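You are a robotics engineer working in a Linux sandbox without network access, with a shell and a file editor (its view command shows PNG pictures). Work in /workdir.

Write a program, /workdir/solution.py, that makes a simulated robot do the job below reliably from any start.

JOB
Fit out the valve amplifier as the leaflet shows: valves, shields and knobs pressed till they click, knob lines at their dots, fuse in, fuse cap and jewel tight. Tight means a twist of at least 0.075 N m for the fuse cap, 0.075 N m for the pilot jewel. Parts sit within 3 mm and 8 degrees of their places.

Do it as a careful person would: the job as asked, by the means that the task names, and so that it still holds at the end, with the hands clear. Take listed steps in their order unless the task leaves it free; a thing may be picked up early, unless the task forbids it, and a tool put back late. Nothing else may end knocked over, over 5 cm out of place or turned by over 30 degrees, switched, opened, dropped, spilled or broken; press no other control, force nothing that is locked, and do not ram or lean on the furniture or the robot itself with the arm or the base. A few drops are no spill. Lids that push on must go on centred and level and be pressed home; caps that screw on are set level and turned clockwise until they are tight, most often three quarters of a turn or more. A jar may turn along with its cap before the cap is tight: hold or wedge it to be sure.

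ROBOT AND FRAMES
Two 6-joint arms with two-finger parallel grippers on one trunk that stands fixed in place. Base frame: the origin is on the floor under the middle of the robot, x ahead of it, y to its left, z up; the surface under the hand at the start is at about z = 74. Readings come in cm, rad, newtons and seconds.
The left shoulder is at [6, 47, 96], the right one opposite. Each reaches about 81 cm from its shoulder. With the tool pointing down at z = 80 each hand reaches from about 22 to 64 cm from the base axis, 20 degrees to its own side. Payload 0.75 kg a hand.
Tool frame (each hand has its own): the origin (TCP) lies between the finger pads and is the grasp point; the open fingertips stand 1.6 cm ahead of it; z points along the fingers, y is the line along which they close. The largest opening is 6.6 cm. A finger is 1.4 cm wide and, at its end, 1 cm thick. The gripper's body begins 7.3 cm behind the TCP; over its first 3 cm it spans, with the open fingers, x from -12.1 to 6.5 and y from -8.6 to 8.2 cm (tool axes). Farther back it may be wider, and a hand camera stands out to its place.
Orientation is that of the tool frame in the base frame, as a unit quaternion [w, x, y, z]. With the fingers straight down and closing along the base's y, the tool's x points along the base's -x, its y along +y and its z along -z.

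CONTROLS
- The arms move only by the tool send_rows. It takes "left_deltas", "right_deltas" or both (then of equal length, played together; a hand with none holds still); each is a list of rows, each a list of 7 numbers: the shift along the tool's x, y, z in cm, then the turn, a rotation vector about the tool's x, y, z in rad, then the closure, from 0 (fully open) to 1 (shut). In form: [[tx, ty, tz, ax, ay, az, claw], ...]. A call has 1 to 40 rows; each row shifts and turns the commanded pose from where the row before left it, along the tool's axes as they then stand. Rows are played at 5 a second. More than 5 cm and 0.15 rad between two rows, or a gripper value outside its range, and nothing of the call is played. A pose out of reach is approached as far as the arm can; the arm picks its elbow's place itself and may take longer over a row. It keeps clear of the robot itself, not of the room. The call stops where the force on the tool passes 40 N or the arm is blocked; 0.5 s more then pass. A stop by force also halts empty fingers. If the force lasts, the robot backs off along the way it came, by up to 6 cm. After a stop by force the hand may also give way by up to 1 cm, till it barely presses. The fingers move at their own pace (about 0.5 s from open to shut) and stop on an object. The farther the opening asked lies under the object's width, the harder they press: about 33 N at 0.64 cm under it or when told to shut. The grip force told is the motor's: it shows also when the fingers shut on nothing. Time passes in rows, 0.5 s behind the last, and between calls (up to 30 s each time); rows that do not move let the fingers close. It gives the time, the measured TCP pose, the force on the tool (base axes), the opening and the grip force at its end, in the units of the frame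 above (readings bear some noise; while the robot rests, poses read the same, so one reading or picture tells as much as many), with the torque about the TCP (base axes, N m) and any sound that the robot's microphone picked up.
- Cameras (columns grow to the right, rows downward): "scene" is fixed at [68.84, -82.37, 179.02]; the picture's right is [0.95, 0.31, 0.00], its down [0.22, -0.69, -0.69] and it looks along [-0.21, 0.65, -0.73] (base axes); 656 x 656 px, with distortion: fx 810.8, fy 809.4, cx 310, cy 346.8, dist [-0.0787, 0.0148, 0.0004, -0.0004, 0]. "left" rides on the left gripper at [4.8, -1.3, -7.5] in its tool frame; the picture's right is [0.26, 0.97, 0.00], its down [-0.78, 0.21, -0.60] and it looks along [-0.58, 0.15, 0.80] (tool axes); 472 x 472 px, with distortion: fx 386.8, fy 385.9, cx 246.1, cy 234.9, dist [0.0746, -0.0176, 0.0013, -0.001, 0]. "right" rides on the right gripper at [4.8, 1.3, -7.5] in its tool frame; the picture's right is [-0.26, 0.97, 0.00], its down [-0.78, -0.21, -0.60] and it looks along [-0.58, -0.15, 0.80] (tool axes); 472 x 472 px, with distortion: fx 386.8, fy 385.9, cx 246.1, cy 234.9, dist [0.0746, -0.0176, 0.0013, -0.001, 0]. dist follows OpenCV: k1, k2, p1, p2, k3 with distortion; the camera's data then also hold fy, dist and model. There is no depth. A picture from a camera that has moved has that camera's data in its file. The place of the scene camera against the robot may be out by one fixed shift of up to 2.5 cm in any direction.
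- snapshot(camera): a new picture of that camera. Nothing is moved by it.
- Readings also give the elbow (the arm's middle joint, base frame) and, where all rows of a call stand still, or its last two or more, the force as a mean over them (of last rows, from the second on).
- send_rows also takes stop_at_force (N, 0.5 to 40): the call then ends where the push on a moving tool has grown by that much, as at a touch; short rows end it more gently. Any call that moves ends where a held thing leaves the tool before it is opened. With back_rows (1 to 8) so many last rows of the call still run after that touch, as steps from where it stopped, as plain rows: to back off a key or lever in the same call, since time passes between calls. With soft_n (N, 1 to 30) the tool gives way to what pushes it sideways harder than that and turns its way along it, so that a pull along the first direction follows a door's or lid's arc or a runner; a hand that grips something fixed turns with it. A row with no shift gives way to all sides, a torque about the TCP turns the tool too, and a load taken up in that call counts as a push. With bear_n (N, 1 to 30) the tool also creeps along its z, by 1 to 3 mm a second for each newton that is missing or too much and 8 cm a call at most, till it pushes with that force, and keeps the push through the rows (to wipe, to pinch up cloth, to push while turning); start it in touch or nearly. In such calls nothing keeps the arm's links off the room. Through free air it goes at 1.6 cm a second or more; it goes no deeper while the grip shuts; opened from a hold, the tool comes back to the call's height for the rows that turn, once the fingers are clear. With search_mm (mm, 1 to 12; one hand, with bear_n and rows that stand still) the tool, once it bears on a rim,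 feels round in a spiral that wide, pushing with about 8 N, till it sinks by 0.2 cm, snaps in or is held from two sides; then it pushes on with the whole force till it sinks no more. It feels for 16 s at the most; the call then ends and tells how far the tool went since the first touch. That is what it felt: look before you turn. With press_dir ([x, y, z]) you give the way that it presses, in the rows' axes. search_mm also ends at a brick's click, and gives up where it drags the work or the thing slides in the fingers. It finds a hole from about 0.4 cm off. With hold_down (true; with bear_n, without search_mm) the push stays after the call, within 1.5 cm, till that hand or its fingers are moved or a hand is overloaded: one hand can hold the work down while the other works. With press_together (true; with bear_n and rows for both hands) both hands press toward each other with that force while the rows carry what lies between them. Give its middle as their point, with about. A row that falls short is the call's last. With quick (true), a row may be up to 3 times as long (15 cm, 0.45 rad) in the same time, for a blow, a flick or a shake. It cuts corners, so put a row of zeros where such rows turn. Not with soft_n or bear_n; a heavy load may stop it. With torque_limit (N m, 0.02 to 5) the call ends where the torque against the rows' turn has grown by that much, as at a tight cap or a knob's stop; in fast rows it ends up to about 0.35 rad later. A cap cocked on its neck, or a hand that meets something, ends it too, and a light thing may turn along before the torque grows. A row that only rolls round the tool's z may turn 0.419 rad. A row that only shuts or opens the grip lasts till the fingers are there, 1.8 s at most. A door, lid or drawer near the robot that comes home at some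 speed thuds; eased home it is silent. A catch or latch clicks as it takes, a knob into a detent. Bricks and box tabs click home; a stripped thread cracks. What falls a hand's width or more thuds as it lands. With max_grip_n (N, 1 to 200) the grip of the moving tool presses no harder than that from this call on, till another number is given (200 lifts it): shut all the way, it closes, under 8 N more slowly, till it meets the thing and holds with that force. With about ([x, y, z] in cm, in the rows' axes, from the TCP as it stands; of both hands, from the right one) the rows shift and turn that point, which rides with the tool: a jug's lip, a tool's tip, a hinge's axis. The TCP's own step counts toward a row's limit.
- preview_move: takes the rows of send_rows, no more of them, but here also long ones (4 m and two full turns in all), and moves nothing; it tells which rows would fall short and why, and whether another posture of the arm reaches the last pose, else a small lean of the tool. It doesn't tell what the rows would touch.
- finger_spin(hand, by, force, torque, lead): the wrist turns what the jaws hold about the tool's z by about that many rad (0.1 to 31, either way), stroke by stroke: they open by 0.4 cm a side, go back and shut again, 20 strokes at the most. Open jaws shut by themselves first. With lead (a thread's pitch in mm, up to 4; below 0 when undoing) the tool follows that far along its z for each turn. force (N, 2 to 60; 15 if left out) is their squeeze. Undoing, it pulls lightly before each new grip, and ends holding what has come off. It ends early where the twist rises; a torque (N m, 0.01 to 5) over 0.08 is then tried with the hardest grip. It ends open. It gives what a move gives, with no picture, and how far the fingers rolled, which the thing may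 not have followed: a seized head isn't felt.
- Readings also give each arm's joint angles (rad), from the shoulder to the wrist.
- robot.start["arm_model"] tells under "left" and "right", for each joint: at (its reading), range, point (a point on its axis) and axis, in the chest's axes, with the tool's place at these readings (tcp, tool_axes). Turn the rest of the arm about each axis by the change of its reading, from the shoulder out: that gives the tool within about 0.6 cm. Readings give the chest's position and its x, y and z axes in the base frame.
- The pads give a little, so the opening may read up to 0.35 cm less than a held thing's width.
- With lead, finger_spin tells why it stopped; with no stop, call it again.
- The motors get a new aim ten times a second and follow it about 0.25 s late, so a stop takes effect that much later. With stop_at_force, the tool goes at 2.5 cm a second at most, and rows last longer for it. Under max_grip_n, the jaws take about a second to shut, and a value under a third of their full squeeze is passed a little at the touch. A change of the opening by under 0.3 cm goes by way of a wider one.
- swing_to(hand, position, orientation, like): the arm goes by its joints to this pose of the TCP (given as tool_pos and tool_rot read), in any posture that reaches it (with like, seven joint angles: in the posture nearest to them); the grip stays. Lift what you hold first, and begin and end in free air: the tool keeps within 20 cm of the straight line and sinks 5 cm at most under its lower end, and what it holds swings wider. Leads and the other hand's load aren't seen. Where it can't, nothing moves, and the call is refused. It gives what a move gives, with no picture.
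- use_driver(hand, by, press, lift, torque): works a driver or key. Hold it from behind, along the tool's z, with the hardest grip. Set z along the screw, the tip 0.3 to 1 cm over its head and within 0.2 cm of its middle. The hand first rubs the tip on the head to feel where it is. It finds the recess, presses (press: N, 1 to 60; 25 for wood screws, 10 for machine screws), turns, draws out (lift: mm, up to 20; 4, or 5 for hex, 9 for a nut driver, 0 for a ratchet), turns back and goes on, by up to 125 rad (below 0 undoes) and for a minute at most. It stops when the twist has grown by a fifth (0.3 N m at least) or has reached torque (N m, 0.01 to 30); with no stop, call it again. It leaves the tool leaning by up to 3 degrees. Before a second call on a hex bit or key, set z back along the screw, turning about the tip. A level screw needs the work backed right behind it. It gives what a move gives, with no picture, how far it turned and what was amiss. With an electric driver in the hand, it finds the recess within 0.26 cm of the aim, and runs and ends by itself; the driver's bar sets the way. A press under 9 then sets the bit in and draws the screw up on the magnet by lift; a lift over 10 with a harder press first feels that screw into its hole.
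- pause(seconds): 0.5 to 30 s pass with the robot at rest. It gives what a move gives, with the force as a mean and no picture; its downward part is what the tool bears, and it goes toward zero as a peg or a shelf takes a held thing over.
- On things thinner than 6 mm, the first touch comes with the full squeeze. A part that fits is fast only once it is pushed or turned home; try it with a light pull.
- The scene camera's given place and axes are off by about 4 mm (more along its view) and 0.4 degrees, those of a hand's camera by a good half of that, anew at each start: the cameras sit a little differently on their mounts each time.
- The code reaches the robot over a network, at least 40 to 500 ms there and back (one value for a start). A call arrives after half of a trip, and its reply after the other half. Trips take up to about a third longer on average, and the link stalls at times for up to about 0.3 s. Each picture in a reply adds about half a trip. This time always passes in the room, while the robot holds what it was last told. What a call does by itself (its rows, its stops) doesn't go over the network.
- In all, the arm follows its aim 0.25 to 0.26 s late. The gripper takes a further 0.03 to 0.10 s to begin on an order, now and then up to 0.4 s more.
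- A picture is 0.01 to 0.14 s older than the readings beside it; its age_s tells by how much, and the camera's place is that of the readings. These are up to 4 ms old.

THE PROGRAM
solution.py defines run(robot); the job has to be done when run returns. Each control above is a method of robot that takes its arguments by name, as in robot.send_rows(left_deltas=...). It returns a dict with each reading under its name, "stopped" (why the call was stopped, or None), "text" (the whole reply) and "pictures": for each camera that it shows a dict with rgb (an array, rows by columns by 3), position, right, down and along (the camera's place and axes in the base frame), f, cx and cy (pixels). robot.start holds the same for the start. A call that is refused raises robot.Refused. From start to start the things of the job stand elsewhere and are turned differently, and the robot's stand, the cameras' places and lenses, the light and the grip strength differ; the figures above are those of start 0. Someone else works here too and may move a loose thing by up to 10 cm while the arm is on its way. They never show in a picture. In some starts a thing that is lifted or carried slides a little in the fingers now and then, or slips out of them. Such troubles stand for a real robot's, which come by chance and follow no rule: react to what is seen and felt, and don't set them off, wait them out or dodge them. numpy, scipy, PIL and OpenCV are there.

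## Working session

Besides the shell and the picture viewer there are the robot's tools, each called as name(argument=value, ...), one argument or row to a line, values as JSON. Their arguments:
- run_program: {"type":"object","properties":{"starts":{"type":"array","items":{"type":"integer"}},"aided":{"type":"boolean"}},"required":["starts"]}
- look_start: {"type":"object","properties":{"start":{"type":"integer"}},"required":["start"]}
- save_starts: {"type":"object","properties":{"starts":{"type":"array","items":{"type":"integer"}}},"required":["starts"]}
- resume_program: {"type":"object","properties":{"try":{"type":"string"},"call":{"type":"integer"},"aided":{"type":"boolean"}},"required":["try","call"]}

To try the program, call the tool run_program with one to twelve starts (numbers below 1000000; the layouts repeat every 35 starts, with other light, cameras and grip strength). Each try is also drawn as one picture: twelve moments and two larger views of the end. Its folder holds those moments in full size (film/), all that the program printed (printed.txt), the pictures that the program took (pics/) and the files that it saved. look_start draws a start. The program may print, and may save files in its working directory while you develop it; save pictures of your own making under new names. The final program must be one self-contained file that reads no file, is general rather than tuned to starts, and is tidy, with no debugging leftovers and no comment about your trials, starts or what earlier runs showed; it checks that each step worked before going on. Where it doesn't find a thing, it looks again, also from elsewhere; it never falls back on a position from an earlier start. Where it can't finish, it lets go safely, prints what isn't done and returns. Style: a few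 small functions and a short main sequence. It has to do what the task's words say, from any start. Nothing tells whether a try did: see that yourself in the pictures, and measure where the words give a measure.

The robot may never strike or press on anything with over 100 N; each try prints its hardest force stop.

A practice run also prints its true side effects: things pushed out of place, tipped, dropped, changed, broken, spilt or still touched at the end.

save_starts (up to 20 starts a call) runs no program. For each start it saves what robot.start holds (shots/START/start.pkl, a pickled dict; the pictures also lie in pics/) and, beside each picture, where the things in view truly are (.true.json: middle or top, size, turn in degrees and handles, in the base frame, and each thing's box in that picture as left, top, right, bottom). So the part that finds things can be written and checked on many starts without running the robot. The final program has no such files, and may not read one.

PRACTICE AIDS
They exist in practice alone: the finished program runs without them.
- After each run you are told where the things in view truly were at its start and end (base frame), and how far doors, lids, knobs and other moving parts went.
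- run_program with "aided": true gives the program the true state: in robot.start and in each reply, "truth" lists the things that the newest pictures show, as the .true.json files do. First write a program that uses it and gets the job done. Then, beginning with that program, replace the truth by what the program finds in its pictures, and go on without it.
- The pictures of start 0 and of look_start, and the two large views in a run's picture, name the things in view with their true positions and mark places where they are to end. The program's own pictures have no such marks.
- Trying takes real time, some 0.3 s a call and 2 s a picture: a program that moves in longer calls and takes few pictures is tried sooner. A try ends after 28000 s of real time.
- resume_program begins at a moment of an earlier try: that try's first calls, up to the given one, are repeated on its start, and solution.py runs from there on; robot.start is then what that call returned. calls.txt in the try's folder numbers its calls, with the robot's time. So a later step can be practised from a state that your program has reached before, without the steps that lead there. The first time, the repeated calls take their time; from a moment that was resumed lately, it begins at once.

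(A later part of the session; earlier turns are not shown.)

```bash
cd /workdir && cat src/g_see.py src/h_find.py
```

```text
# ---------------------------------------------------------------- finding shapes in pictures

def in_sight(view, points, solids):
    """Which points the view shows, with neither fingers nor solids in front of them."""
    rays = view.pose[:3, 3] - points
    probes = points + rays / norm(rays, axis=1)[:, None] * np.r_[0.1, 0.8:16:1.2][:, None, None]
    return view.shows(points) & (clearance(solids, probes, 0.1) > -0.15).all(0)


def fit(shape, pose, views, frame, spread, solids=(), rounds=3):
    """Move a shape about a frame, within spread (cm, rad), till its edges meet those seen; gives pose and score."""
    spread, rng, moved = np.array(spread, float), np.random.default_rng(0), np.zeros(6)
    for k in range(rounds):
        now, width = frame @ step(moved) @ inv(frame) @ pose, spread * 0.45 ** k
        slopes, profiles, offsets = [], [], np.arange(-60, 61) * 0.5 * (2 if k == 0 else 1)
        for view in views:
            points, ways = shape.edges(now, view.pose[:3, 3])
            seen = in_sight(view, points, solids)
            points, (uv, normal, way) = points[seen], view.across(points[seen], ways[seen])
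            nudges = [place(frame @ step(moved + d) @ inv(step(moved)) @ inv(frame), points) for d in np.eye(6) * 1e-3]
            slopes.append(((view.pixels(np.array(nudges)) - uv) * normal).sum(-1).T * 1e3)
            u, v = np.moveaxis(uv[:, None] + offsets[:, None] * normal[:, None], -1, 0)
            profiles.append(map_coordinates(view.edges, [way[:, None] + 0 * u, v, u], np.float32, order=1) / 255)
        slopes, profiles = np.concatenate(slopes) / (offsets[1] - offsets[0]), np.concatenate(profiles)
        if len(profiles) < 12:
            return pose, 0.0
        best, rows = np.zeros(6), np.arange(len(profiles))
        for scale in (1.0, 0.5, 0.25):
            blur = max(0.6, 0.12 * scale * np.median(norm(slopes * width, axis=1)))
            smooth = gaussian_filter1d(profiles, blur)
            tries = best + np.r_[np.zeros((1, 6)), rng.normal(size=(250, 6))] * width * scale
            scores = smooth[rows, np.clip(np.rint(tries @ slopes.T).astype(int) + 60, 0, 120)].mean(1)
            ranks = np.argsort(scores * np.exp(-0.01 * (((moved + tries) / (spread + 1e-9)) ** 2).sum(1)))
            best = tries[ranks[-1]] if scale > 0.25 else tries[ranks[-4:]].mean(0)
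        moved += best
    score = profiles[rows, np.clip(np.rint(slopes @ best).astype(int) + 60, 0, 120)].sum() / (len(rows) + 10)
    return frame @ step(moved) @ inv(frame) @ pose, float(score)


def find_chassis(world):
    """Look about till the chassis shows, with its labels where they belong."""
    rig, views = world.rig, []
    for spot in [(58, -15), (56, -6), (58, -26), (64, -15), (48, -15)]:
        for view in filter(None, [look_at(world, np.array([*spot, PLATE]), 34, views, ['right'])]):
            views.append(view)
            guess, rig.x[24:] = rig.x[24:].copy(), find_board(view, redness(view.rgb), plate_pattern(3), PLATE, 3, spot)[1]
            if rig.learn(view, True):
                return views
            rig.x[24:] = guess
    raise Trouble('the chassis was not found')


def calibrate(world, hand, count):
    """Look at the labels from ever other sides till so many pictures have shown them well."""
    views = []
    for x, distance in [(-5, 28), (3, 24), (-4, 20), (5, 20), (-6, 26), (0, 22), (-8, 24), (-6, 30), (-7, 26), (-3, 30)]:
        x, distance = (min(x, -5), max(distance, 24)) if hand == 'left' else (x, distance)
        views += filter(None, [look_at(world, (world.rig.chassis() @ shift(x, -3))[:3, 3], distance, views[-4:], [hand], True)])
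        if sum(view.labels > 0 for view in views) == count:
            return [view for view in views if view.labels]
    raise Trouble(f'the {hand} camera does not make out the labels on the chassis')


# ---------------------------------------------------------------- the survey of the bench

def fit_board(views, images, pose, face, half, spread, solids):
    """Slide and turn a rectangle on the table till it holds what is bright in the images, and only that."""
    rng, best = np.random.default_rng(0), np.zeros(3)
    along = np.linspace(-0.95, 0.95, 14)
    rim = np.r_[grid(along, [-1, 1], [0]), grid([-1, 1], along, [0])]
    for k in range(9):
        band = (abs(rim) == 1) * rim * max(0.25, 2.5 * 0.7 ** k)
        points = place(face, np.r_[rim * [*half, 0] - band, rim * [*half, 0] + band])
        tries = best + np.r_[np.zeros((1, 3)), rng.normal(size=(300, 3))] * spread * 0.65 ** k
        score, spots = 0, place(pose @ shift(*tries.T[:2]) @ turn('z', tries[:, 2]), points)
        for view, image in zip(views, images):
            seen = view.sample(view.free, spots) & in_sight(view, spots[0], solids)
            inside, outside = np.split(np.where(seen, view.sample(image, spots), np.nan), 2, axis=1)
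            score = score + np.nansum(inside - outside, 1)
        best = tries[np.argsort(score)[-3:]].mean(0)
    return pose @ shift(*best[:2]) @ turn('z', best[2])


def tint(view, warm, cool, low, high):
    """How much one colour channel outweighs another."""
    warm, cool = np.float32(view.rgb[..., warm]), np.float32(view.rgb[..., cool])
    return np.clip((warm - cool) / (warm + cool + 40), low, high)


def find_furniture(world, views):
    solids, guess = world.furniture()[1:4], world.rig.chassis() @ shift(-26.5, 4.5, RACK_TOP - PLATE)
    world.rack = fit_board(views, [tint(view, 1, 2, 0.03, 0.16) for view in views], guess, shift(), RACK_HALF,
                           [1.5, 4, 0.1], solids)
    world.leaflet = fit_board(views, [tint(view, 0, 1, -0.06, 0.05) for view in views],
                              world.rack @ shift(19, 9.5, TABLE - RACK_TOP), LEAFLET_FACE, LEAFLET_HALF, [2, 1.2, 0.05], solids)


def support(world, points):
    """The height of what a thing would rest on at these places."""
    on_rack = (abs(place(inv(world.rack), points)[..., :2]) < RACK_HALF).all(-1)
    on_plate = (abs(place(inv(world.rig.chassis()), points)[..., :2]) < (14, 9)).all(-1)
    return np.where(on_plate, PLATE, np.where(on_rack, RACK_TOP, TABLE))


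def hole_distance(world, points):
    holes = place(world.rack, [(x, y, 0) for _, xs, y, _ in RACK_HOLES for x in xs])
    return norm((points[..., None, :] - holes)[..., :2], axis=-1).min(-1)


def table_margin(world, points):
    """How far inside the table's edges points lie."""
    x, y, _ = np.moveaxis(place(inv(world.rack), points), -1, 0)
    return np.minimum(np.minimum(y + 22, 31 - y), np.minimum(0.65 * x + 0.76 * y + 20, x + 27))


def bench(world, spacing):
    """Places on the table, the rack and the chassis where a loose part may be."""
    spots = place(world.rack, grid(np.arange(-26, 44, spacing), np.arange(-22, 30, spacing), [0]))
    spots = spots[table_margin(world, spots) > 0]
    spots[:, 2] = support(world, spots)
    chassis_x, leaflet_x = (place(inv(frame), spots)[:, 0] for frame in (world.rig.chassis(), world.leaflet))
    return spots[(clearance(world.furniture(), spots + UP) > 0.5) & ((leaflet_x < -0.5) | (spots[:, 2] == PLATE)) & (chassis_x < 14)]


def resting(kind, tilt, yaw):
    """The pose of a part that stands, lies or stands on its head at the origin."""
    shape = SHAPES[kind]
    lift = shape.thickness / 2 if tilt == 90 else shape.height / 2
    return turn('z', yaw) @ shift(z=lift) @ turn('y', tilt * DEG) @ shift(z=-shape.height / 2)


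def sightings(world, views, spots):
    solids = world.furniture()
    return np.array([in_sight(view, spots + UP, solids) & (norm(spots - view.pose[:3, 3], axis=1) < 42) for view in views])


def busy_tiles(world, views, spots):
    """The places that show edges in most views, tile by tile, with the views that show them."""
    busy, free = (np.array([view.sample(getattr(view, name), spots + UP) for view in views]) for name in ('busy', 'free'))
    spots = spots[((busy & free).sum(0) >= np.maximum(2, 0.6 * free.sum(0)))
                  & (clearance([cylinder(p.pose, p.shape.radius, p.shape.height) for p in world.parts], spots + UP) > 0.6)]
    spots = spots[hole_distance(world, spots) > 1.2]
    tiles, numbers = [], spots // [6, 6, 1] @ [1, 100, 10000]
    for tile in (spots[numbers == number] for number in np.unique(numbers)):
        seen = sightings(world, views, tile)
        best = np.argsort(0.005 * norm([view.pose[:3, 3] - tile[0] for view in views], axis=1) - seen.mean(1))[:6]
        tiles.append((tile, [(views[i], seen[i]) for i in best if seen[i].any()]))
    return [tile for tile in tiles if len(tile[1]) >= 2]


def sweep(kind, tilt, tiles, views, count):
    """The parts of a kind, at a tilt, whose edges would best match those in the pictures."""
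    shape, found, parts = SHAPES[kind], [], []
    for yaw in np.arange(0, 360, 20 if shape.height > 4 else 30) * DEG if tilt == 90 else [0]:
        rest = resting(kind, tilt, yaw)
        for spots, sights in tiles:
            middle, total, weight = spots.mean(0), 0, 0.7
            for view, seen in sights:
                points, ways = shape.edges(shift(*middle) @ rest, view.pose[:3, 3])
                points, ways = points[::1 + len(points) // 50], ways[::1 + len(points) // 50]
                hits = view.sample(view.coarse, points + (spots - middle)[:, None], view.across(points, ways)[2])
                total, weight = total + seen * hits.mean(1), weight + seen
            score = total / weight / 128
            for _ in range(3):
                best = score.argmax()
                found.append((score[best], spots[best], rest))
                score[norm(spots - spots[best], axis=1) < 1.8] = -9
    half = shift(z=shape.height / 2)
    for score, spot, rest in sorted(found, key=lambda f: -f[0]):
        part = Part(kind, shift(*spot) @ rest)
        if len(parts) < 20 and all(norm(part.middle - other.middle) > 1.8 for _, other in parts):
            parts += [(score, part)] + [(score, Part(kind, part.pose @ half @ turn('x', np.pi) @ inv(half)))] * (tilt == 90)
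    parts.sort(key=lambda pair: -pair[0] - 0.6 * paint(pair[1], nearest(views, pair[1].middle, 4), []))
    return [part for _, part in parts[:count * (1 + (tilt == 90))]]


def colours(part, views, solids, height, depth):
    """Brightness, brownness and redness of the side that a part shows, at a height and a depth under its skin."""
    angle, height = grid(np.arange(16) * np.pi / 8, height + np.array([-0.3, 0, 0.3])).T
    circle, found = np.c_[np.cos(angle), np.sin(angle), 0 * angle], []
    skin = place(part.pose, (1 - depth) * part.shape.radius_at(height)[:, None] * circle + height[:, None] * UP)
    for view in views:
        facing = circle @ unit(place(inv(part.pose), [view.pose[:3, 3]])[0])
        seen = in_sight(view, skin, solids) & ((facing > max(0.15, 0.6 * facing.max())) | (depth > 0.5))
        if seen.sum() > 2:
            red, green, blue = view.sample(view.rgb, skin[seen]).T + 6.0
            around = view.sample(view.rgb, skin.mean(0) + (part.shape.radius + 1.2) * circle)[:, 2] + 6.0
            rosy = 1 - 3 * green / (red + green + blue)
            found.append((np.median(blue) / np.median(around), np.median(rosy + (red - green) / (red + green)),
                          np.percentile(rosy, 75)))
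    return np.median(found, 0) if found else (0.4, 0.135, 0.1)


def paint(part, views, solids):
    """How well a part's colours suit its kind, as a bonus or a penalty for its score."""
    if part.kind in BIG:
        brown = colours(part, views, solids, 2.4, 0.03)[1]
        part.look = 0, brown  #DBG
        return np.clip((brown - 0.135) * (2 if part.kind == 'rectifier' else -2), -0.12, 0.04)
    bright, _, red = colours(part, views, solids, {'knob': 1.2, 'cap': 1.2, 'jewel': 1.7}.get(part.kind, 2.0), 0.7)
    if part.kind in ('knob', 'cap'):
        bright = colours(part, views, solids, 1.0, 0.05)[0]
    part.look = bright, red  #DBG
    bonus = {'cap': 0.38 - bright, 'jewel': red - 0.15}.get(part.kind, min(bright - 0.4, 0.15 - red, 0.0))
    return np.clip(bonus, -0.15, 0.04)


def nearest(views, point, count):
    return sorted((view for view in views if view.shows(point[None])[0]), key=lambda view: norm(view.pose[:3, 3] - point))[:count]


def refit(world, part, views, spread=0.3):
    """Bring a resting part's pose into line with the pictures; tells how sure they make it."""
    views, solids = nearest(views, part.middle, 6), world.solids(part)
    if not views:
        return 0.0
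    swing = part.lying * spread / part.shape.height ** 0.5
    part.pose, score = fit(part.shape, part.pose, views, shift(*part.middle), [spread, spread, 0.08, 0, 0, swing], solids)
    unusual = part.pose[2, 2] < 0.5 and part.kind not in (*BIG, 'knob')
    return score + paint(part, views, solids) - 0.06 * unusual + 0.05 * (hole_distance(world, part.pose[:3, 3]) < 0.5)


def missing(world):
    return Counter(seat.kind for seat in SEATS) - Counter(part.kind for part in world.parts)


def find_parts(world, views, spots):
    """Add to the world those of its missing parts that the views show at these places, the surest first."""
    def wanted(part):
        axis = place(part.pose, np.linspace([0, 0, 0], [0, 0, part.shape.height], 5))
        others = [cylinder(p.pose, p.shape.thickness / 2, p.shape.height) for p in world.parts]
        return part.kind in missing(world) and clearance(others, axis).min() > 0.3 * part.shape.thickness

    candidates = [Part(kind, world.rack @ shift(x, y, -depth)) for kind, xs, y, depth in RACK_HOLES for x in xs]
    for tilts, enough, later in (([0], 0.3, BIG), ([], 0.28, ()), ([180, 90], 0.19, ())):
        tiles = busy_tiles(world, views, spots) if tilts and missing(world) else []
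        candidates += [part for kind, count in missing(world).items() for tilt in tilts
                       if tilt != 180 or kind in ('knob', 'cap') for part in sweep(kind, tilt, tiles, views, count + 3)]
        scored = sorted(((refit(world, part, views), part) for part in filter(wanted, candidates)), key=lambda pair: -pair[0])
        candidates = [part for score, part in scored if score > 0.08]
        for score, part in scored:
            if score > enough and part.kind not in later and wanted(part):
                part.score = score  #DBG
                world.parts.append(part)
        world.scored = scored or world.scored  #DBG


def survey(world, spots, views=()):
    """Look at these places till each has been seen from three sides, and find the missing parts there."""
    views, marks, tried = list(views), spots[::97], 0.0
    while missing(world):
        seen = sightings(world, views, marks) if views else np.zeros((0, len(marks)), bool)
        want = np.maximum(3 - seen.sum(0) - tried, 0)
        near = norm(marks - marks[:, None], axis=-1) < 9
        best = (near @ want).argmax()
        if near[best] @ want < 4:
            return find_parts(world, views, spots)
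        tried = tried + 0.6 * near[best]
        views += filter(None, [look_at(world, marks[best] + UP, 29, [v for v, s in zip(views, seen[:, best]) if s])])
```

```bash
cd /workdir && cat src/i_plan.py src/j_hand.py src/k_seat.py src/m_main.py
```

```text
# ---------------------------------------------------------------- choosing grasps

GRIP_HEIGHTS = {'rectifier': (4.6, 6.0, 7.3), 'power': (4.3, 5.2, 6.1), 'preamp': (3.0, 3.9), 'shield': (3.4, 4.4, 5.3),
                'fuse': (2.65,), 'cap': (1.25,), 'jewel': (0.9,), 'knob': (1.05,)}
ANGLES = np.arange(0, 360, 15) * DEG
YAWS = turn('z', ANGLES)
STROKE, BACK = 60 * DEG, 4.5


def open_width(part):
    return part.shape.thickness + 1.0


def all_holds(kind):
    """A part's pose in the tool frame, for each way to hold it across its axis."""
    height, slant = grid(GRIP_HEIGHTS[kind], np.arange(-180, 180, 7.5) * DEG).T
    return PAD @ turn('y', slant - np.pi) @ shift(z=-height)


def grasp_costs(world, arm, part, pose, holds, exact=True, seated=False):
    """The cost of each hold, at each yaw about the part's axis, of a part at a pose; exact minds all obstacles."""
    tools, lift = pose @ YAWS @ inv(holds)[:, None], 7.0 if seated and part.kind == 'shield' else 3.0
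    tilt = np.arccos(np.clip(-tools[..., 2, 2], -1, 1))
    cost = np.where(tilt < 85 * DEG, (2.0 if seated else 1.0) * tilt ** 2, np.inf)
    for height in (0.0, lift):
        cost[cost < np.inf] += strain(arm.joints(shift(z=height) @ tools[cost < np.inf])) / 2
    (points, need), able = hand_points(open_width(part)), cost < np.inf
    room = (tools[able][:, 2, :3] @ points.T + tools[able][:, 2, 3:] - TABLE - need).min(-1)
    for height, back in [(0, 0), (0, 2), (0, BACK), (1.5, 0), (4, 0), (8, 0), (4, BACK)] if exact else ():
        poses = shift(z=height) @ tools[able][room > 0] @ shift(z=-back)
        room[room > 0] = np.minimum(room[room > 0], world.slack(poses, open_width(part), part))
    cost[able] += np.where(room > 0, 5 * np.maximum(0.6 - room, 0) ** 2, np.inf)
    if seated and part.kind in TURNED:
        cost = maximum_filter1d(cost, 5, mode='wrap')
    return cost + seated * 0.08 * (inv(holds) @ PAD)[:, None, 2, 3]


def relay_poses(world, part):
    """Free places, some way apart, where a part could be stood or laid between two grasps."""
    spots, solids, poses = bench(world, 1.5), world.solids(part), []
    spots = spots[(spots[:, 2] < PLATE) & (norm(spots - shoulder('right'), axis=1) < 76)]
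    for tilt, yaw in [(0, 0)] + [(90, yaw) for yaw in np.arange(0, 360, 30) * DEG]:
        rest = resting(part.kind, tilt, yaw)
        axis = spots[:, None] + place(rest, np.linspace([0, 0, 0], [0, 0, part.shape.height], 4)) * [1, 1, 0]
        rim = (axis[:, :, None] + 1.5 * YAWS[::4, :3, 0]).reshape(len(spots), -1, 3)
        room = np.minimum(clearance(solids[:6] + solids[7:], axis + UP, 6.0).min(1) - part.shape.radius,
                          table_margin(world, axis).min(1))
        room[(support(world, rim) != spots[:, 2:]).any(1) | (hole_distance(world, axis).min(1) < 2.4)] = 0
        for _ in range(10 if tilt == 0 else 5):
            best = (room - 0.04 * norm(spots - shoulder('right'), axis=1)).argmax()
            if room[best] > 1.8:
                poses.append(shift(*spots[best]) @ rest)
            room[norm(spots - spots[best], axis=1) < 5] = -9
    return poses


def cheapest_route(world, part, stops):
    """Cost and first leg (arm, hold, next stop) of the best chain of grasps from the first stop to the second."""
    holds, arms, known = all_holds(part.kind), list(world.arms.values()), set()
    costs = np.array([[grasp_costs(world, arm, part, pose, holds, False, i == 1).min(-1) for arm in arms]
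                      for i, pose in enumerate(stops)])
    while True:
        legs = (costs[:, None] + costs).reshape(len(stops), len(stops), -1)
        total, after = dijkstra(legs.min(-1) + 2.5, indices=1, return_predecessors=True)
        if total[0] == np.inf:
            return np.inf, None, None, None
        route = [0]
        while route[-1] != 1:
            route.append(after[route[-1]])
        ways = [divmod(legs[a, b].argmin(), len(holds)) for a, b in zip(route, route[1:])]
        unsure = {(stop, hand) for i, (hand, _) in enumerate(ways) for stop in route[i:i + 2]} - known
        if not unsure:
            LOG('route',round(total[0],1),'>'.join('%s%d/%.1f%s'%(arms[h].hand[0],round(-180+7.5*(w%48)),GRIP_HEIGHTS[part.kind][w//48],'L'*int(abs(stops[b][2,2])<.5)) for (h,w),b in zip(ways,route[1:])))  #DBG
            return total[0], arms[ways[0][0]], holds[ways[0][1]], None if route[1] == 1 else stops[route[1]]
        for stop, hand in unsure:
            costs[stop, hand] = grasp_costs(world, arms[hand], part, stops[stop], holds, True, stop == 1).min(-1)
        known |= unsure


def plan(world, part, seat):
    """The arm and the hold for a part's next move, and where to set it down (None: at its seat)."""
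    cost, *leg = cheapest_route(world, part, [part.pose, world.seat(seat)])
    if cost > 7:
        cost, *leg = cheapest_route(world, part, [part.pose, world.seat(seat)] + relay_poses(world, part))
    if cost == np.inf:
        raise Trouble(f'no way to take the {part.kind} to its seat')
    return leg


def best_yaw(world, arm, part, pose, hold, seated=False, liking=0.0):
    """The part's pose turned about its axis so as to suit the hand best."""
    cost = grasp_costs(world, arm, part, pose, hold[None], True, seated)[0] + liking
    if cost.min() == np.inf:
        raise Trouble(f'the hand finds no room at the {part.kind}')
    return YAWS[cost.argmin()]


# ---------------------------------------------------------------- picking up and setting down

def lose(world, part, where):
    world.parts.remove(part)
    world.lost_at = where


def sight(world, arm, part, tool):
    """Hover before a grasp and correct the part's pose by the hand's own picture; tells how far it was off."""
    travel(world, arm, tool @ shift(z=-BACK), open_width(part))
    view, before = arm.look(), part.middle
    score = refit(world, part, [view.moved(arm.pose @ arm.rig.eye(arm.hand))], 0.35)
    LOG('sight %.2f' % score, ((part.middle - before) * 10).round(), miss(world, part))  #DBG
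    if score < 0.15:
        lose(world, part, before)
        raise Trouble(f'the {part.kind} is no longer where it was')
    return norm(part.middle - before)


def close_on(arm, tool):
    if not (arm.line(tool @ shift(z=-1.5)) and arm.settle(tool, 0.12, 3)):
        raise Trouble('the hand met something')
    arm.grip()


def pick(world, arm, part, hold):
    for _ in range(3):
        yaw = best_yaw(world, arm, part, part.pose, hold)
        if sight(world, arm, part, part.pose @ yaw @ inv(hold)) < 0.5:
            break
    close_on(arm, part.pose @ yaw @ inv(hold))
    start, pad = arm.pose, inv(part.pose @ yaw) @ arm.pose @ PAD
    LOG('grip', arm.opening, arm.reply[arm.hand + '_grip_force'], (gap(part.pose @ yaw @ inv(hold), start)[:3] * 10).round())  #DBG
    arm.part, arm.hold = part, PAD @ turn('y', np.arctan2(pad[2, 0], pad[0, 0])) @ shift(-pad[0, 3], 0, -pad[2, 3])
    if not arm.holding:
        let_go(arm)
        lose(world, part, part.middle)
        raise Trouble(f'the fingers missed the {part.kind}')
    part.pose = None
    if not (arm.line(shift(z=1.6) @ start, 0.6) and arm.line(shift(z=3) @ start)):
        raise Trouble(f'the {part.kind} did not come up')


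def let_go(arm):
    """Open the fingers and draw them back from their part."""
    arm.grip(open_width(arm.part))
    arm.part = None
    arm.line(arm.pose @ shift(z=-BACK))


def hover(world, arm, pose, height):
    """Carry the part above a pose and measure its hold; gives the view and the tool pose that takes it there."""
    travel(world, arm, shift(z=height) @ pose @ inv(arm.hold))
    view, shape, eye = arm.look(), arm.part.shape, arm.rig.eye(arm.hand)
    if not arm.holding:
        raise Trouble(f'the {arm.part.kind} slipped out of the fingers')
    before=arm.hold  #DBG
    arm.hold, score = fit(shape, arm.hold, [view.moved(eye)], PAD, [0.15, 0.03, 0.15, 0, 0.008 * shape.height, 0])
    LOG('hold %.2f' % score, (gap(before, arm.hold) * [10, 10, 10, 57, 57, 57])[[0,2,4]].round(), miss(world, arm.part, view.pose @ inv(eye) @ arm.hold, True))  #DBG
    return view, arm.pose @ eye @ inv(view.pose) @ pose @ inv(arm.hold)


def lower(arm, tool, rim, gentle, firm):
    """Feel the way down to a pose, pushing gently at a rim that high above it and firmly once past that.

    Gives how far the foot of the held part ends from its place."""
    lag, force = np.where(np.arange(6) == 1, arm.lag[1], 0.5 * (arm.aim - arm.q)), 0.0
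    miss = ((arm.pose - tool) @ arm.hold)[:3, 3]
    for _ in range(30):
        height = miss[2]
        if height > rim:
            lag = lag + np.clip(0.6 * (arm.joints(shift(z=height) @ tool) - arm.q), -0.004, 0.004)
        q = arm.joints(shift(z=height - 0.25) @ tool)
        moved = arm.send([q + lag + arm.push(q, np.maximum(force - 3 * Arm.SUPPLE, 0))])
        miss = ((arm.pose - tool) @ arm.hold)[:3, 3]
        LOG('  f', force, (miss * 10).round(1), 'F', np.round(arm.reply[arm.hand + '_contact_force']), arm.heard)  #DBG
        force += 3.0 * (height - miss[2] < 0.1)
        if not moved or arm.clicked or force > np.interp(rim - miss[2], [0.05, 0.3], [gentle, firm]) or (
                norm(miss[:2]) > 0.7 or miss[2] < -0.5):
            break
    arm.send([arm.q + np.where(np.arange(6) == 1, arm.lag[1], 0.5 * lag)])
    return miss


def set_down(world, arm, pose):
    _, tool = hover(world, arm, pose @ best_yaw(world, arm, arm.part, pose, arm.hold), 2.0)
    arm.settle(shift(z=0.5) @ tool, 0.15, 2)
    arm.heard = ''
    if lower(arm, tool, 0.0, 3, 3)[2] > 0.6:
        raise Trouble(f'something is in the way of the {arm.part.kind}')
    arm.part.pose = shift(*(arm.pose @ arm.hold - pose)[:2, 3]) @ pose
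    let_go(arm)


def empty_hands(world):
    """Set down what a hand still holds, and note what has fallen out of one."""
    for arm in world.arms.values():
        arm.send([], 2)
        if arm.holding and not arm.part.seated:
            poses = relay_poses(world, arm.part)
            costs = [grasp_costs(world, arm, arm.part, pose, arm.hold[None]).min() for pose in poses]
            set_down(world, arm, poses[np.argmin(costs)])
        elif arm.part is not None:
            if not arm.part.seated:
                lose(world, arm.part, arm.pose[:3, 3])
            let_go(arm)


# ---------------------------------------------------------------- fitting the parts

PUSHES = {'rectifier': (9, 21), 'power': (9, 21), 'preamp': (12, 21), 'shield': (6, 15), 'knob': (6, 15)}  # N
SPOTS = grid(*[np.arange(-12, 13) * 0.03] * 2, [0])  # where a seat may be, about where it is thought to be


def knob_line(view, pose):
    """The angle from a knob's y axis to the line on its top, and how clear the line is."""
    angle, radius = grid(np.arange(-180, 180) * DEG, np.linspace(0.3, 0.85, 8)).T
    points = place(pose, np.c_[-radius * np.sin(angle), radius * np.cos(angle), 0 * angle + SHAPES['knob'].height])
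    u, v = view.pixels(points).T
    grey = np.log(map_coordinates(view.rgb.mean(2), [v, u], order=1) + 5).reshape(360, -1)
    dark = np.median(np.minimum(np.roll(grey, 25, 0), np.roll(grey, -25, 0)) - grey, axis=1)
    dark = gaussian_filter1d(dark, 5, mode='wrap')
    return (dark.argmax() - 180) * DEG, dark.max()


def entry_yaw(world, arm, seat):
    """The yaw at which the held part goes on: a knob's line toward its dot, a screw ready for its first stroke."""
    yaw = best_yaw(world, arm, arm.part, world.seat(seat), arm.hold, True)
    if seat.kind != 'knob':
        return yaw @ turn('z', STROKE / 2 * (seat.kind in SCREWED))
    view, _ = hover(world, arm, world.seat(seat) @ yaw, 3.0)
    line, clear = knob_line(view, view.pose @ inv(view.eye) @ arm.hold)
    LOG('line', line / DEG, round(clear, 2))  #DBG
    arm.hold = arm.hold @ turn('z', line)
    return best_yaw(world, arm, arm.part, world.seat(seat), arm.hold, True, (clear > 0.4) * abs(wrap(ANGLES)))


def stroke(arm, axis, tool, start, end, force=0.0, **options):
    """Turn a tool pose about an upright axis from one angle to another; False if the hand was stopped."""
    angles = np.linspace(start, end, 2 + int(abs(end - start) / 0.1))[1:]
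    path = arm.joints(axis @ turn('z', angles) @ inv(axis) @ tool)
    return arm.follow([q + arm.push(q, force) for q in path], 1.5, False, **options)


def thread_caught(arm, axis):
    """Give a cap its first stroke and try it with a light pull."""
    stroke(arm, axis, arm.pose, 0.0, -STROKE, 3.0)
    aim, height = arm.aim, arm.pose[2, 3]
    arm.send([arm.joints(shift(z=0.4) @ arm.pose) + arm.lag[0] * (np.arange(6) == 1) - arm.push(arm.q, 3.0)], 2)
    risen = arm.pose[2, 3] - height
    LOG('pull %.2f' % risen)  #DBG
    arm.send([aim])
    return risen < 0.25 and arm.holding


def insert(world, arm, seat):
    """Bring the held part over its seat and push it in; if it lands on the rim, try the likeliest other spot."""
    part, rim, yaw = arm.part, seat.rim - seat.foot, entry_yaw(world, arm, seat)
    over, arm.heard = SHAPES['preamp'].height + 0.2 if seat.kind == 'shield' else rim, ''
    odds, height = np.exp(-(norm(SPOTS, axis=1) / 0.19) ** 2), rim
    for k in range(24):
        if k % 8 == 0 or height < rim - 0.3:
            _, tool = hover(world, arm, world.seat(seat) @ yaw, over + 0.9)
            arm.settle(shift(z=over + 0.4) @ tool, 0.07, 3)
        spot = SPOTS[(np.exp(-(norm(SPOTS - SPOTS[:, None], axis=-1) / 0.09) ** 2) @ odds).argmax()]
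        aim = shift(*spot) @ tool
        arm.line(shift(z=rim + 0.4) @ aim, 0.6)
        arm.settle(shift(z=rim + 0.35) @ aim, 0.06, 3)
        x, y, height = lower(arm, aim, rim, *PUSHES.get(seat.kind, (3, 3)))
        LOG('peck', k, '%.0f,%.0f,%.0f' % (10 * (spot[0] + x), 10 * (spot[1] + y), 10 * height), arm.heard)  #DBG
        if arm.clicked or (seat.kind == 'fuse' and height < 0.6) or (
                seat.kind in SCREWED and height < rim - 0.15 and thread_caught(arm, world.seat(seat))):
            part.pose, part.seated = world.seat(seat), True
            return let_go(arm)
        odds *= 1 - 0.85 * np.exp(-(norm(SPOTS - spot - [x, y, 0], axis=1) / 0.08) ** 2)
        if not (arm.holding and arm.line(shift(z=rim + 0.4 - height) @ arm.pose, 0.6)):
            break
    raise Trouble(f'the {part.kind} did not go in')


def take_hold(world, part):
    """The arm that best turns a seated part, brought before it, and the tool's pose in the middle of a stroke."""
    holds = all_holds(part.kind)
    holds = holds[holds[:, 2, 2] < -0.6]
    costs = np.array([grasp_costs(world, arm, part, part.pose, holds, True, True) for arm in world.arms.values()])
    if costs.min() == np.inf:
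        raise Trouble(f'no room to turn the {part.kind}')
    hand, hold, yaw = np.unravel_index(costs.argmin(), costs.shape)
    arm, tool = list(world.arms.values())[hand], part.pose @ YAWS[yaw] @ inv(holds[hold])
    travel(world, arm, tool @ shift(z=-BACK), open_width(part))
    drift = arm.pose @ arm.rig.eye(arm.hand) @ inv(arm.look().pose)
    if not arm.line(drift @ tool):
        raise Trouble('the hand met something')
    arm.part, arm.hold, arm.heard = part, holds[hold], 'snap'
    return arm, drift @ part.pose, drift @ tool


def twist(arm, axis, tool, angle):
    """Grip a seated part and turn it by one stroke; gives the torque that it held against that."""
    now = inv(axis) @ arm.pose @ inv(tool) @ axis
    stroke(arm, axis, tool, np.arctan2(now[1, 0], now[0, 0]), -angle / 2)
    arm.settle(axis @ turn('z', -angle / 2) @ inv(axis) @ tool, 0.12, 2)
    arm.grip()
    if not arm.holding:
        raise Trouble(f'the fingers missed the {arm.part.kind}')
    before=arm.pose  #DBG
    stroke(arm, axis, tool, -angle / 2, angle / 2, 3.0, rest=2)
    torque = arm.reply[arm.hand + '_wrist_torque'][2]
    p1,q1,o1=arm.pose,arm.q,arm.opening  #DBG
    if not arm.clicked:
        lower(arm, arm.pose, 1.0, 15, 15)
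    arm.grip(open_width(arm.part))
    W.tw.append('%d:%d/%d/%d%s' % (norm(gap(before, p1)[3:]) / DEG, 100*(torque - arm.reply[arm.hand + '_wrist_torque'][2]), 1000*(arm.q-q1)[5], -1000*(p1[:3,:3]@gap(p1,arm.pose)[3:])[2], '' if o1>1.5 else 'X'))  #DBG
    return torque - arm.reply[arm.hand + '_wrist_torque'][2]


def tighten(world, part):
    arm, axis, tool = take_hold(world, part)
    torques = []
    while len(torques) < 23:
        torques.append(twist(arm, axis, tool, -STROKE))
    LOG('twists', *W.tw); W.tw = []  #DBG
    return let_go(arm)


def point_at_dot(world, part):
    views = []
    for _ in range(6):
        views = [look_at(world, part.middle, 18, views)]
        if views[0] is None:
            break
        line, clear = knob_line(views[0], fit(part.shape, part.pose, views, part.pose, [0.1, 0.1, 0.05, 0, 0, 0])[0])
        LOG('dot %.0f %.2f' % (line / DEG, clear), views[-1].labels, true_yaw(part))  #DBG
        if clear > 0.4 and abs(line) < 3.5 * DEG:
            return
        if clear > 0.4:
            arm, axis, tool = take_hold(world, part)
            count = 1 + int(abs(line) / STROKE)
            for _ in range(count):
                twist(arm, axis, tool, -line / count)
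            LOG('twists', *W.tw, arm.heard); W.tw = []  #DBG
            let_go(arm)
    raise Trouble('the knob does not point at its dot')


# ---------------------------------------------------------------- the job

def explore(world):
    views = find_chassis(world)[-1:] + calibrate(world, 'right', 5) + calibrate(world, 'left', 4)
    for x, y in ((-26, 14), (-30, 0), (-20, 20), (-26, -8)):
        views += filter(None, [look_at(world, (world.rig.chassis() @ shift(x, y, -4))[:3, 3], 30)])
    find_furniture(world, views)
    spots = bench(world, 0.33)
    survey(world, spots[spots[:, 2] < PLATE], views)


def search(world):
    """Look for missing parts, first about the place where one was last seen and then everywhere."""
    spots = bench(world, 0.33)
    if world.lost_at is not None:
        survey(world, spots[norm((spots - world.lost_at)[:, :2], axis=1) < 13])
    survey(world, spots)
    world.lost_at = None
    LOG('searched', dict(missing(world)), [(p.kind, round(p.score, 2), miss(world, p)) for p in world.parts[-2:]])  #DBG


def fetch(world, seat):
    """Get a part of the right kind into a seat, by way of other places and the other hand if need be."""
    if not world.loose(seat.kind):
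        raise Trouble(f'no loose {seat.kind} was found')
    part = min(world.loose(seat.kind), key=lambda p: min(
        grasp_costs(world, arm, p, p.pose, all_holds(p.kind)).min() for arm in world.arms.values()))
    for _ in range(5):
        arm, hold, stop = plan(world, part, seat)
        pick(world, arm, part, hold)
        if stop is None:
            insert(world, arm, seat)
            return part
        set_down(world, arm, stop)
    raise Trouble(f'the {part.kind} did not get to its seat')


def fill(world, seat):
    """Fit one part, starting afresh after a mishap; False if it can't be done."""
    part = None
    for _ in range(3):
        try:
            empty_hands(world)
            if missing(world) and (world.lost_at is not None or not world.loose(seat.kind)):
                search(world)
            part = part or fetch(world, seat)
            if seat.kind in SCREWED:
                tighten(world, part)
            if seat.kind == 'knob':
                point_at_dot(world, part)
            return True
        except Trouble as trouble:
            print(f'{trouble}; trying again')
            LOG('TROUBLE', trouble)  #DBG
            if 'no way to' in str(trouble): break  #DBG
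    return False
```

```bash
cd /workdir && cat x_dev.py e15.py mk.sh mo.sh ed.py lg.py; ls; ls runs | tail -20
```

```text
import pickle,time,os
np.set_printoptions(linewidth=220,suppress=True,precision=2)
_f=None
def LOG(*a):
    global _f
    _f=_f or open('log.txt','w');print('[%d %.0fs]'%(W.n,time.process_time()),*a,file=_f,flush=True)
class W:
    tw=[];n=0;T={};pics=0;last=None;world=None
    def __init__(s,r): s.r=r;s.start=r.start;s.Refused=r.Refused;s.note(r.start);pickle.dump(r.start,open('start.pkl','wb'))
    def note(s,r):
        if r.get('truth'): W.last=r['truth']
        for t in r.get('truth',[]): W.T[(t['name'],tuple(t['centre']))]=t
    def __getattr__(s,k):
        f=getattr(s.r,k)
        def g(**kw):
            r=f(**kw);W.n+=1;s.note(r)
            if r.get('stopped') and 'torque grew' not in r['stopped']: LOG('STOP',r['stopped'][:200])
            if r.get('heard'): LOG('HEARD',r['heard'])
            return r
        return g
def note_picture(a,picture,view,tag=''):
    w=W.world
    with open('pics.pk','ab') as f: pickle.dump(dict(tag=tag,h=a.hand,pic={**picture,'rgb':cv2.imencode('.png',picture['rgb'])[1]},pose=view.pose,q=view.q,x=a.rig.x.copy(),eye=view.eye,opening=a.opening,truth=W.last,n=W.n,labels=view.labels,
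        held=a.part and (a.part.kind,a.hold),parts=[(p.kind,p.pose,p.seated) for p in w.parts],rack=w.rack,leaflet=w.leaflet),f)
    LOG('pic',W.pics,a.hand,view.pose[:3,3].round(0),a.q.round(1),view.labels,getattr(view,'shot',np.zeros(0)).round(1));W.pics+=1
def truth(name,near=None):
    c=[t for t in W.T.values() if name in t['name']]
    return min(c,key=lambda t:norm(np.array(t['centre'][:2])-near[:2])) if near is not None else c
def now(name,near):
    c=[t for t in W.last or [] if name in t['name']]
    return min(c,key=lambda t:norm(np.array(t['centre'])-near)) if c else None
def dump(): pickle.dump(list(W.T.values()),open('truth.pkl','wb'))
NAME={'rectifier':'rectifier','power':'power valve','preamp':'preamp','shield':'shield','fuse':'glass fuse','cap':'fuse cap','jewel':'jewel','knob':'knob'}
def to_true(world):
    ch=truth('chassis')
    return shift(*ch[0]['centre'])@turn('z',ch[0]['yaw']*DEG)@inv(world.rig.chassis()) if ch else np.eye(4)
def miss(world,part,pose=None,local=False):
    pose=to_true(world)@(part.pose if pose is None else pose);m=(pose@shift(z=part.shape.height/2))[:3,3];t=now(NAME[part.kind],m)
    if not t or norm(m-t['centre'])>2: return None
    e=(m-t['centre'])*10
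    return 'e%.0f,%.0f,%.0f'%tuple(pose[:3,:3].T@e if local else e)+' t%.0f/%s'%(np.arccos(pose[2,2].clip(-1,1))/DEG,t.get('tilt'))
def save_state(world,name):
    pickle.dump(dict(x=world.rig.x,spread=world.rig.spread,mount=world.rig.mount,rack=world.rack,leaflet=world.leaflet,parts=[(p.kind,p.pose,p.seated) for p in world.parts],T=W.T,
        arms={h:(a.lag,a.aim,a.claw) for h,a in world.arms.items()}),open(name+'.ck','wb'));LOG('CHECKPOINT',name)
def load_state(world,f):
    d=pickle.load(open(f,'rb'));r=world.rig;r.x,r.spread,r.mount,world.rack,world.leaflet=d['x'],d['spread'],d['mount'],d['rack'],d['leaflet'];W.T.update(d['T'])
    for k,p,s in d['parts']: world.parts.append(Part(k,p));world.parts[-1].seated=s
    for h,a in world.arms.items(): a.lag,a.aim,a.claw=d['arms'][h]
def trace():
    import traceback;LOG('EXC'," ".join(l for l in traceback.format_exc().split("\n")[-9:] if "^^" not in l and "~~" not in l)[-420:])
def resumed(robot,run,name):
    robot=W(robot);here=robot.start;robot.start=pickle.load(open(f'/workdir/runs/{run}/start.pkl','rb'));pickle.dump(robot.start,open('start.pkl','wb'));W.world=world=World(robot)
    for a in world.arms.values(): a.note(here);a.heard=''
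    load_state(world,f'/workdir/runs/{run}/{name}.ck');return world
def true_yaw(part):
    t,ch=now('knob',part.middle),now('chassis',part.middle)
    return 'true %d'%((t['yaw']-ch['yaw']+180)%360-180) if t and ch and norm(t['centre']-part.middle)<2 else ''
def run(robot):
    robot=W(robot);W.world=world=World(robot)
    try:
        explore(world);LOG('found',dict(missing(world)),[(p.kind[:3],round(float(p.score),2)) for p in world.parts[-4:]]);save_state(world,'s')
        for i,seat in enumerate(SEATS):
            LOG('=====',i,seat.kind)
            if not fill(world,seat):
                LOG('FAILED');W.fails=getattr(W,'fails',0)+1
                if W.fails>1 or W.n>1500 or any(a.part for a in world.arms.values()): break
            save_state(world,'s%d'%i)
        for arm in world.arms.values(): go(world,arm,home_pose(arm.hand))
        W.last=robot.snapshot(camera='scene').get('truth');LOG('END')
    except Exception: trace()
    finally: dump()
cat src/[a-y]_*.py x_dev.py $1 > solution.py
export OMP_NUM_THREADS=1; sh mk.sh $1; python mock.py $2 > /dev/null; mkdir -p runs/mock_1; cp /tmp/mock/log.txt runs/mock_1/; python lg.py mock_1 ${3:-odd} | cut -c1-${4:-400}
import re
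def sub(f,old,new,n=1):
    f='/workdir/src/'+f+'.py';s=open(f).read();assert s.count(old)>=1,(f,old);assert n==0 or s.count(old)==n,(f,old,s.count(old));open(f,'w').write(s.replace(old,new))
def redef(f,name,new):
    """replace a top-level function (or a method if name starts with a dot)"""
    f='/workdir/src/'+f+'.py';s=open(f).read();ind='    ' if name[0]=='.' else '';name=name.lstrip('.')
    m=re.search(r'^%sdef %s\(.*?(?=\n\n+%s[^ \n]|\n\n+[^ \n]|\n*\Z)'%(ind,name,ind),s,re.S|re.M);assert m,(f,name)
    open(f,'w').write(s[:m.start()]+new.strip('\n')+s[m.end():])
import sys,re,glob
for d in sorted(glob.glob('/workdir/runs/%s*'%sys.argv[1])) if '_' not in sys.argv[1] else ['/workdir/runs/'+sys.argv[1]]:
    rows=[''];n=0
    for l in open(d+'/log.txt'):
        m=re.match(r'\[(\d+) (\d+)s\] (.*)',l);t=m.group(3) if m else l.rstrip()
        if m: n,cpu=m.group(1),m.group(2)
        if re.match(r'pic |  f |CHECKP|HEARD (snap|pop)$',t): continue
        t=re.sub(r' +',' ',t).replace('. ',' ').replace('.]',']').replace('[ ','[').replace('-0 ','0 ').replace('-0]','0]').replace('-0,','0,').replace('np.float64','').replace('sight 0','S').replace('hold 0','H').replace('peck ','p').replace('route ','').replace('; the commanded pose is now the measured one','').replace(' None','')
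        if t.startswith('grip') and len(sys.argv)<4: continue
        if t.startswith('====='): rows.append('%s@%s'%(t[6:],n))
        else: rows[-1]+=' | '+t
    print('##',d[14:],n,'calls',cpu,'s')
    mode=sys.argv[2] if len(sys.argv)>2 else 'odd'
    for r in rows:
        if mode=='all' or re.search(mode if mode!='odd' else r'TROUBLE|FAILED|EXC|STOP|HEARD|p[3-9] |S\.1|H\.[01]|found \{\'',r): print(r[:1500])
D0.pkl
an1.py
an2.py
an3.py
an4.py
cam.py
e10.py
e11.py
e12.py
e13.py
e14.py
e15.py
e16.py
e2.py
e3.py
e4.py
e5.py
e6.py
e7.py
e8.py
e9.py
ed.py
kin.py
lay.py
ld.py
lf.py
lg.py
lg.sh
mk.sh
mk1.py
mk2.py
mo.sh
mock.py
model0.pkl
mont.py
ob.pkl
pics
pv.py
runs
shots
show.py
solution.py
src
src_old
start0
t1.py
t10.py
t11.py
t12.py
t13.py
t14.py
t15.py
t16.py
t17.py
t18.py
t19.py
t2.py
t20.py
t21.py
t22.py
t23.py
t24.py
t25.py
t26.py
t27.py
t28.py
t3.py
t30.py
t31.py
t32.py
t33.py
t34.py
t35.py
t36.py
t37.py
t4.py
t5.py
t6.py
t7.py
t8.py
t9.py
truth.py
v
x_dev.py
x_dev_old.py
023_start34
023_start4
023_start7
024_start1
024_start34
025_start1
026_start1
027_start1
028_start1
029_start1
030_start1
031_start0
031_start1
031_start34
032_start0
032_start1
032_start2
032_start3
032_start34
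mock_1
```

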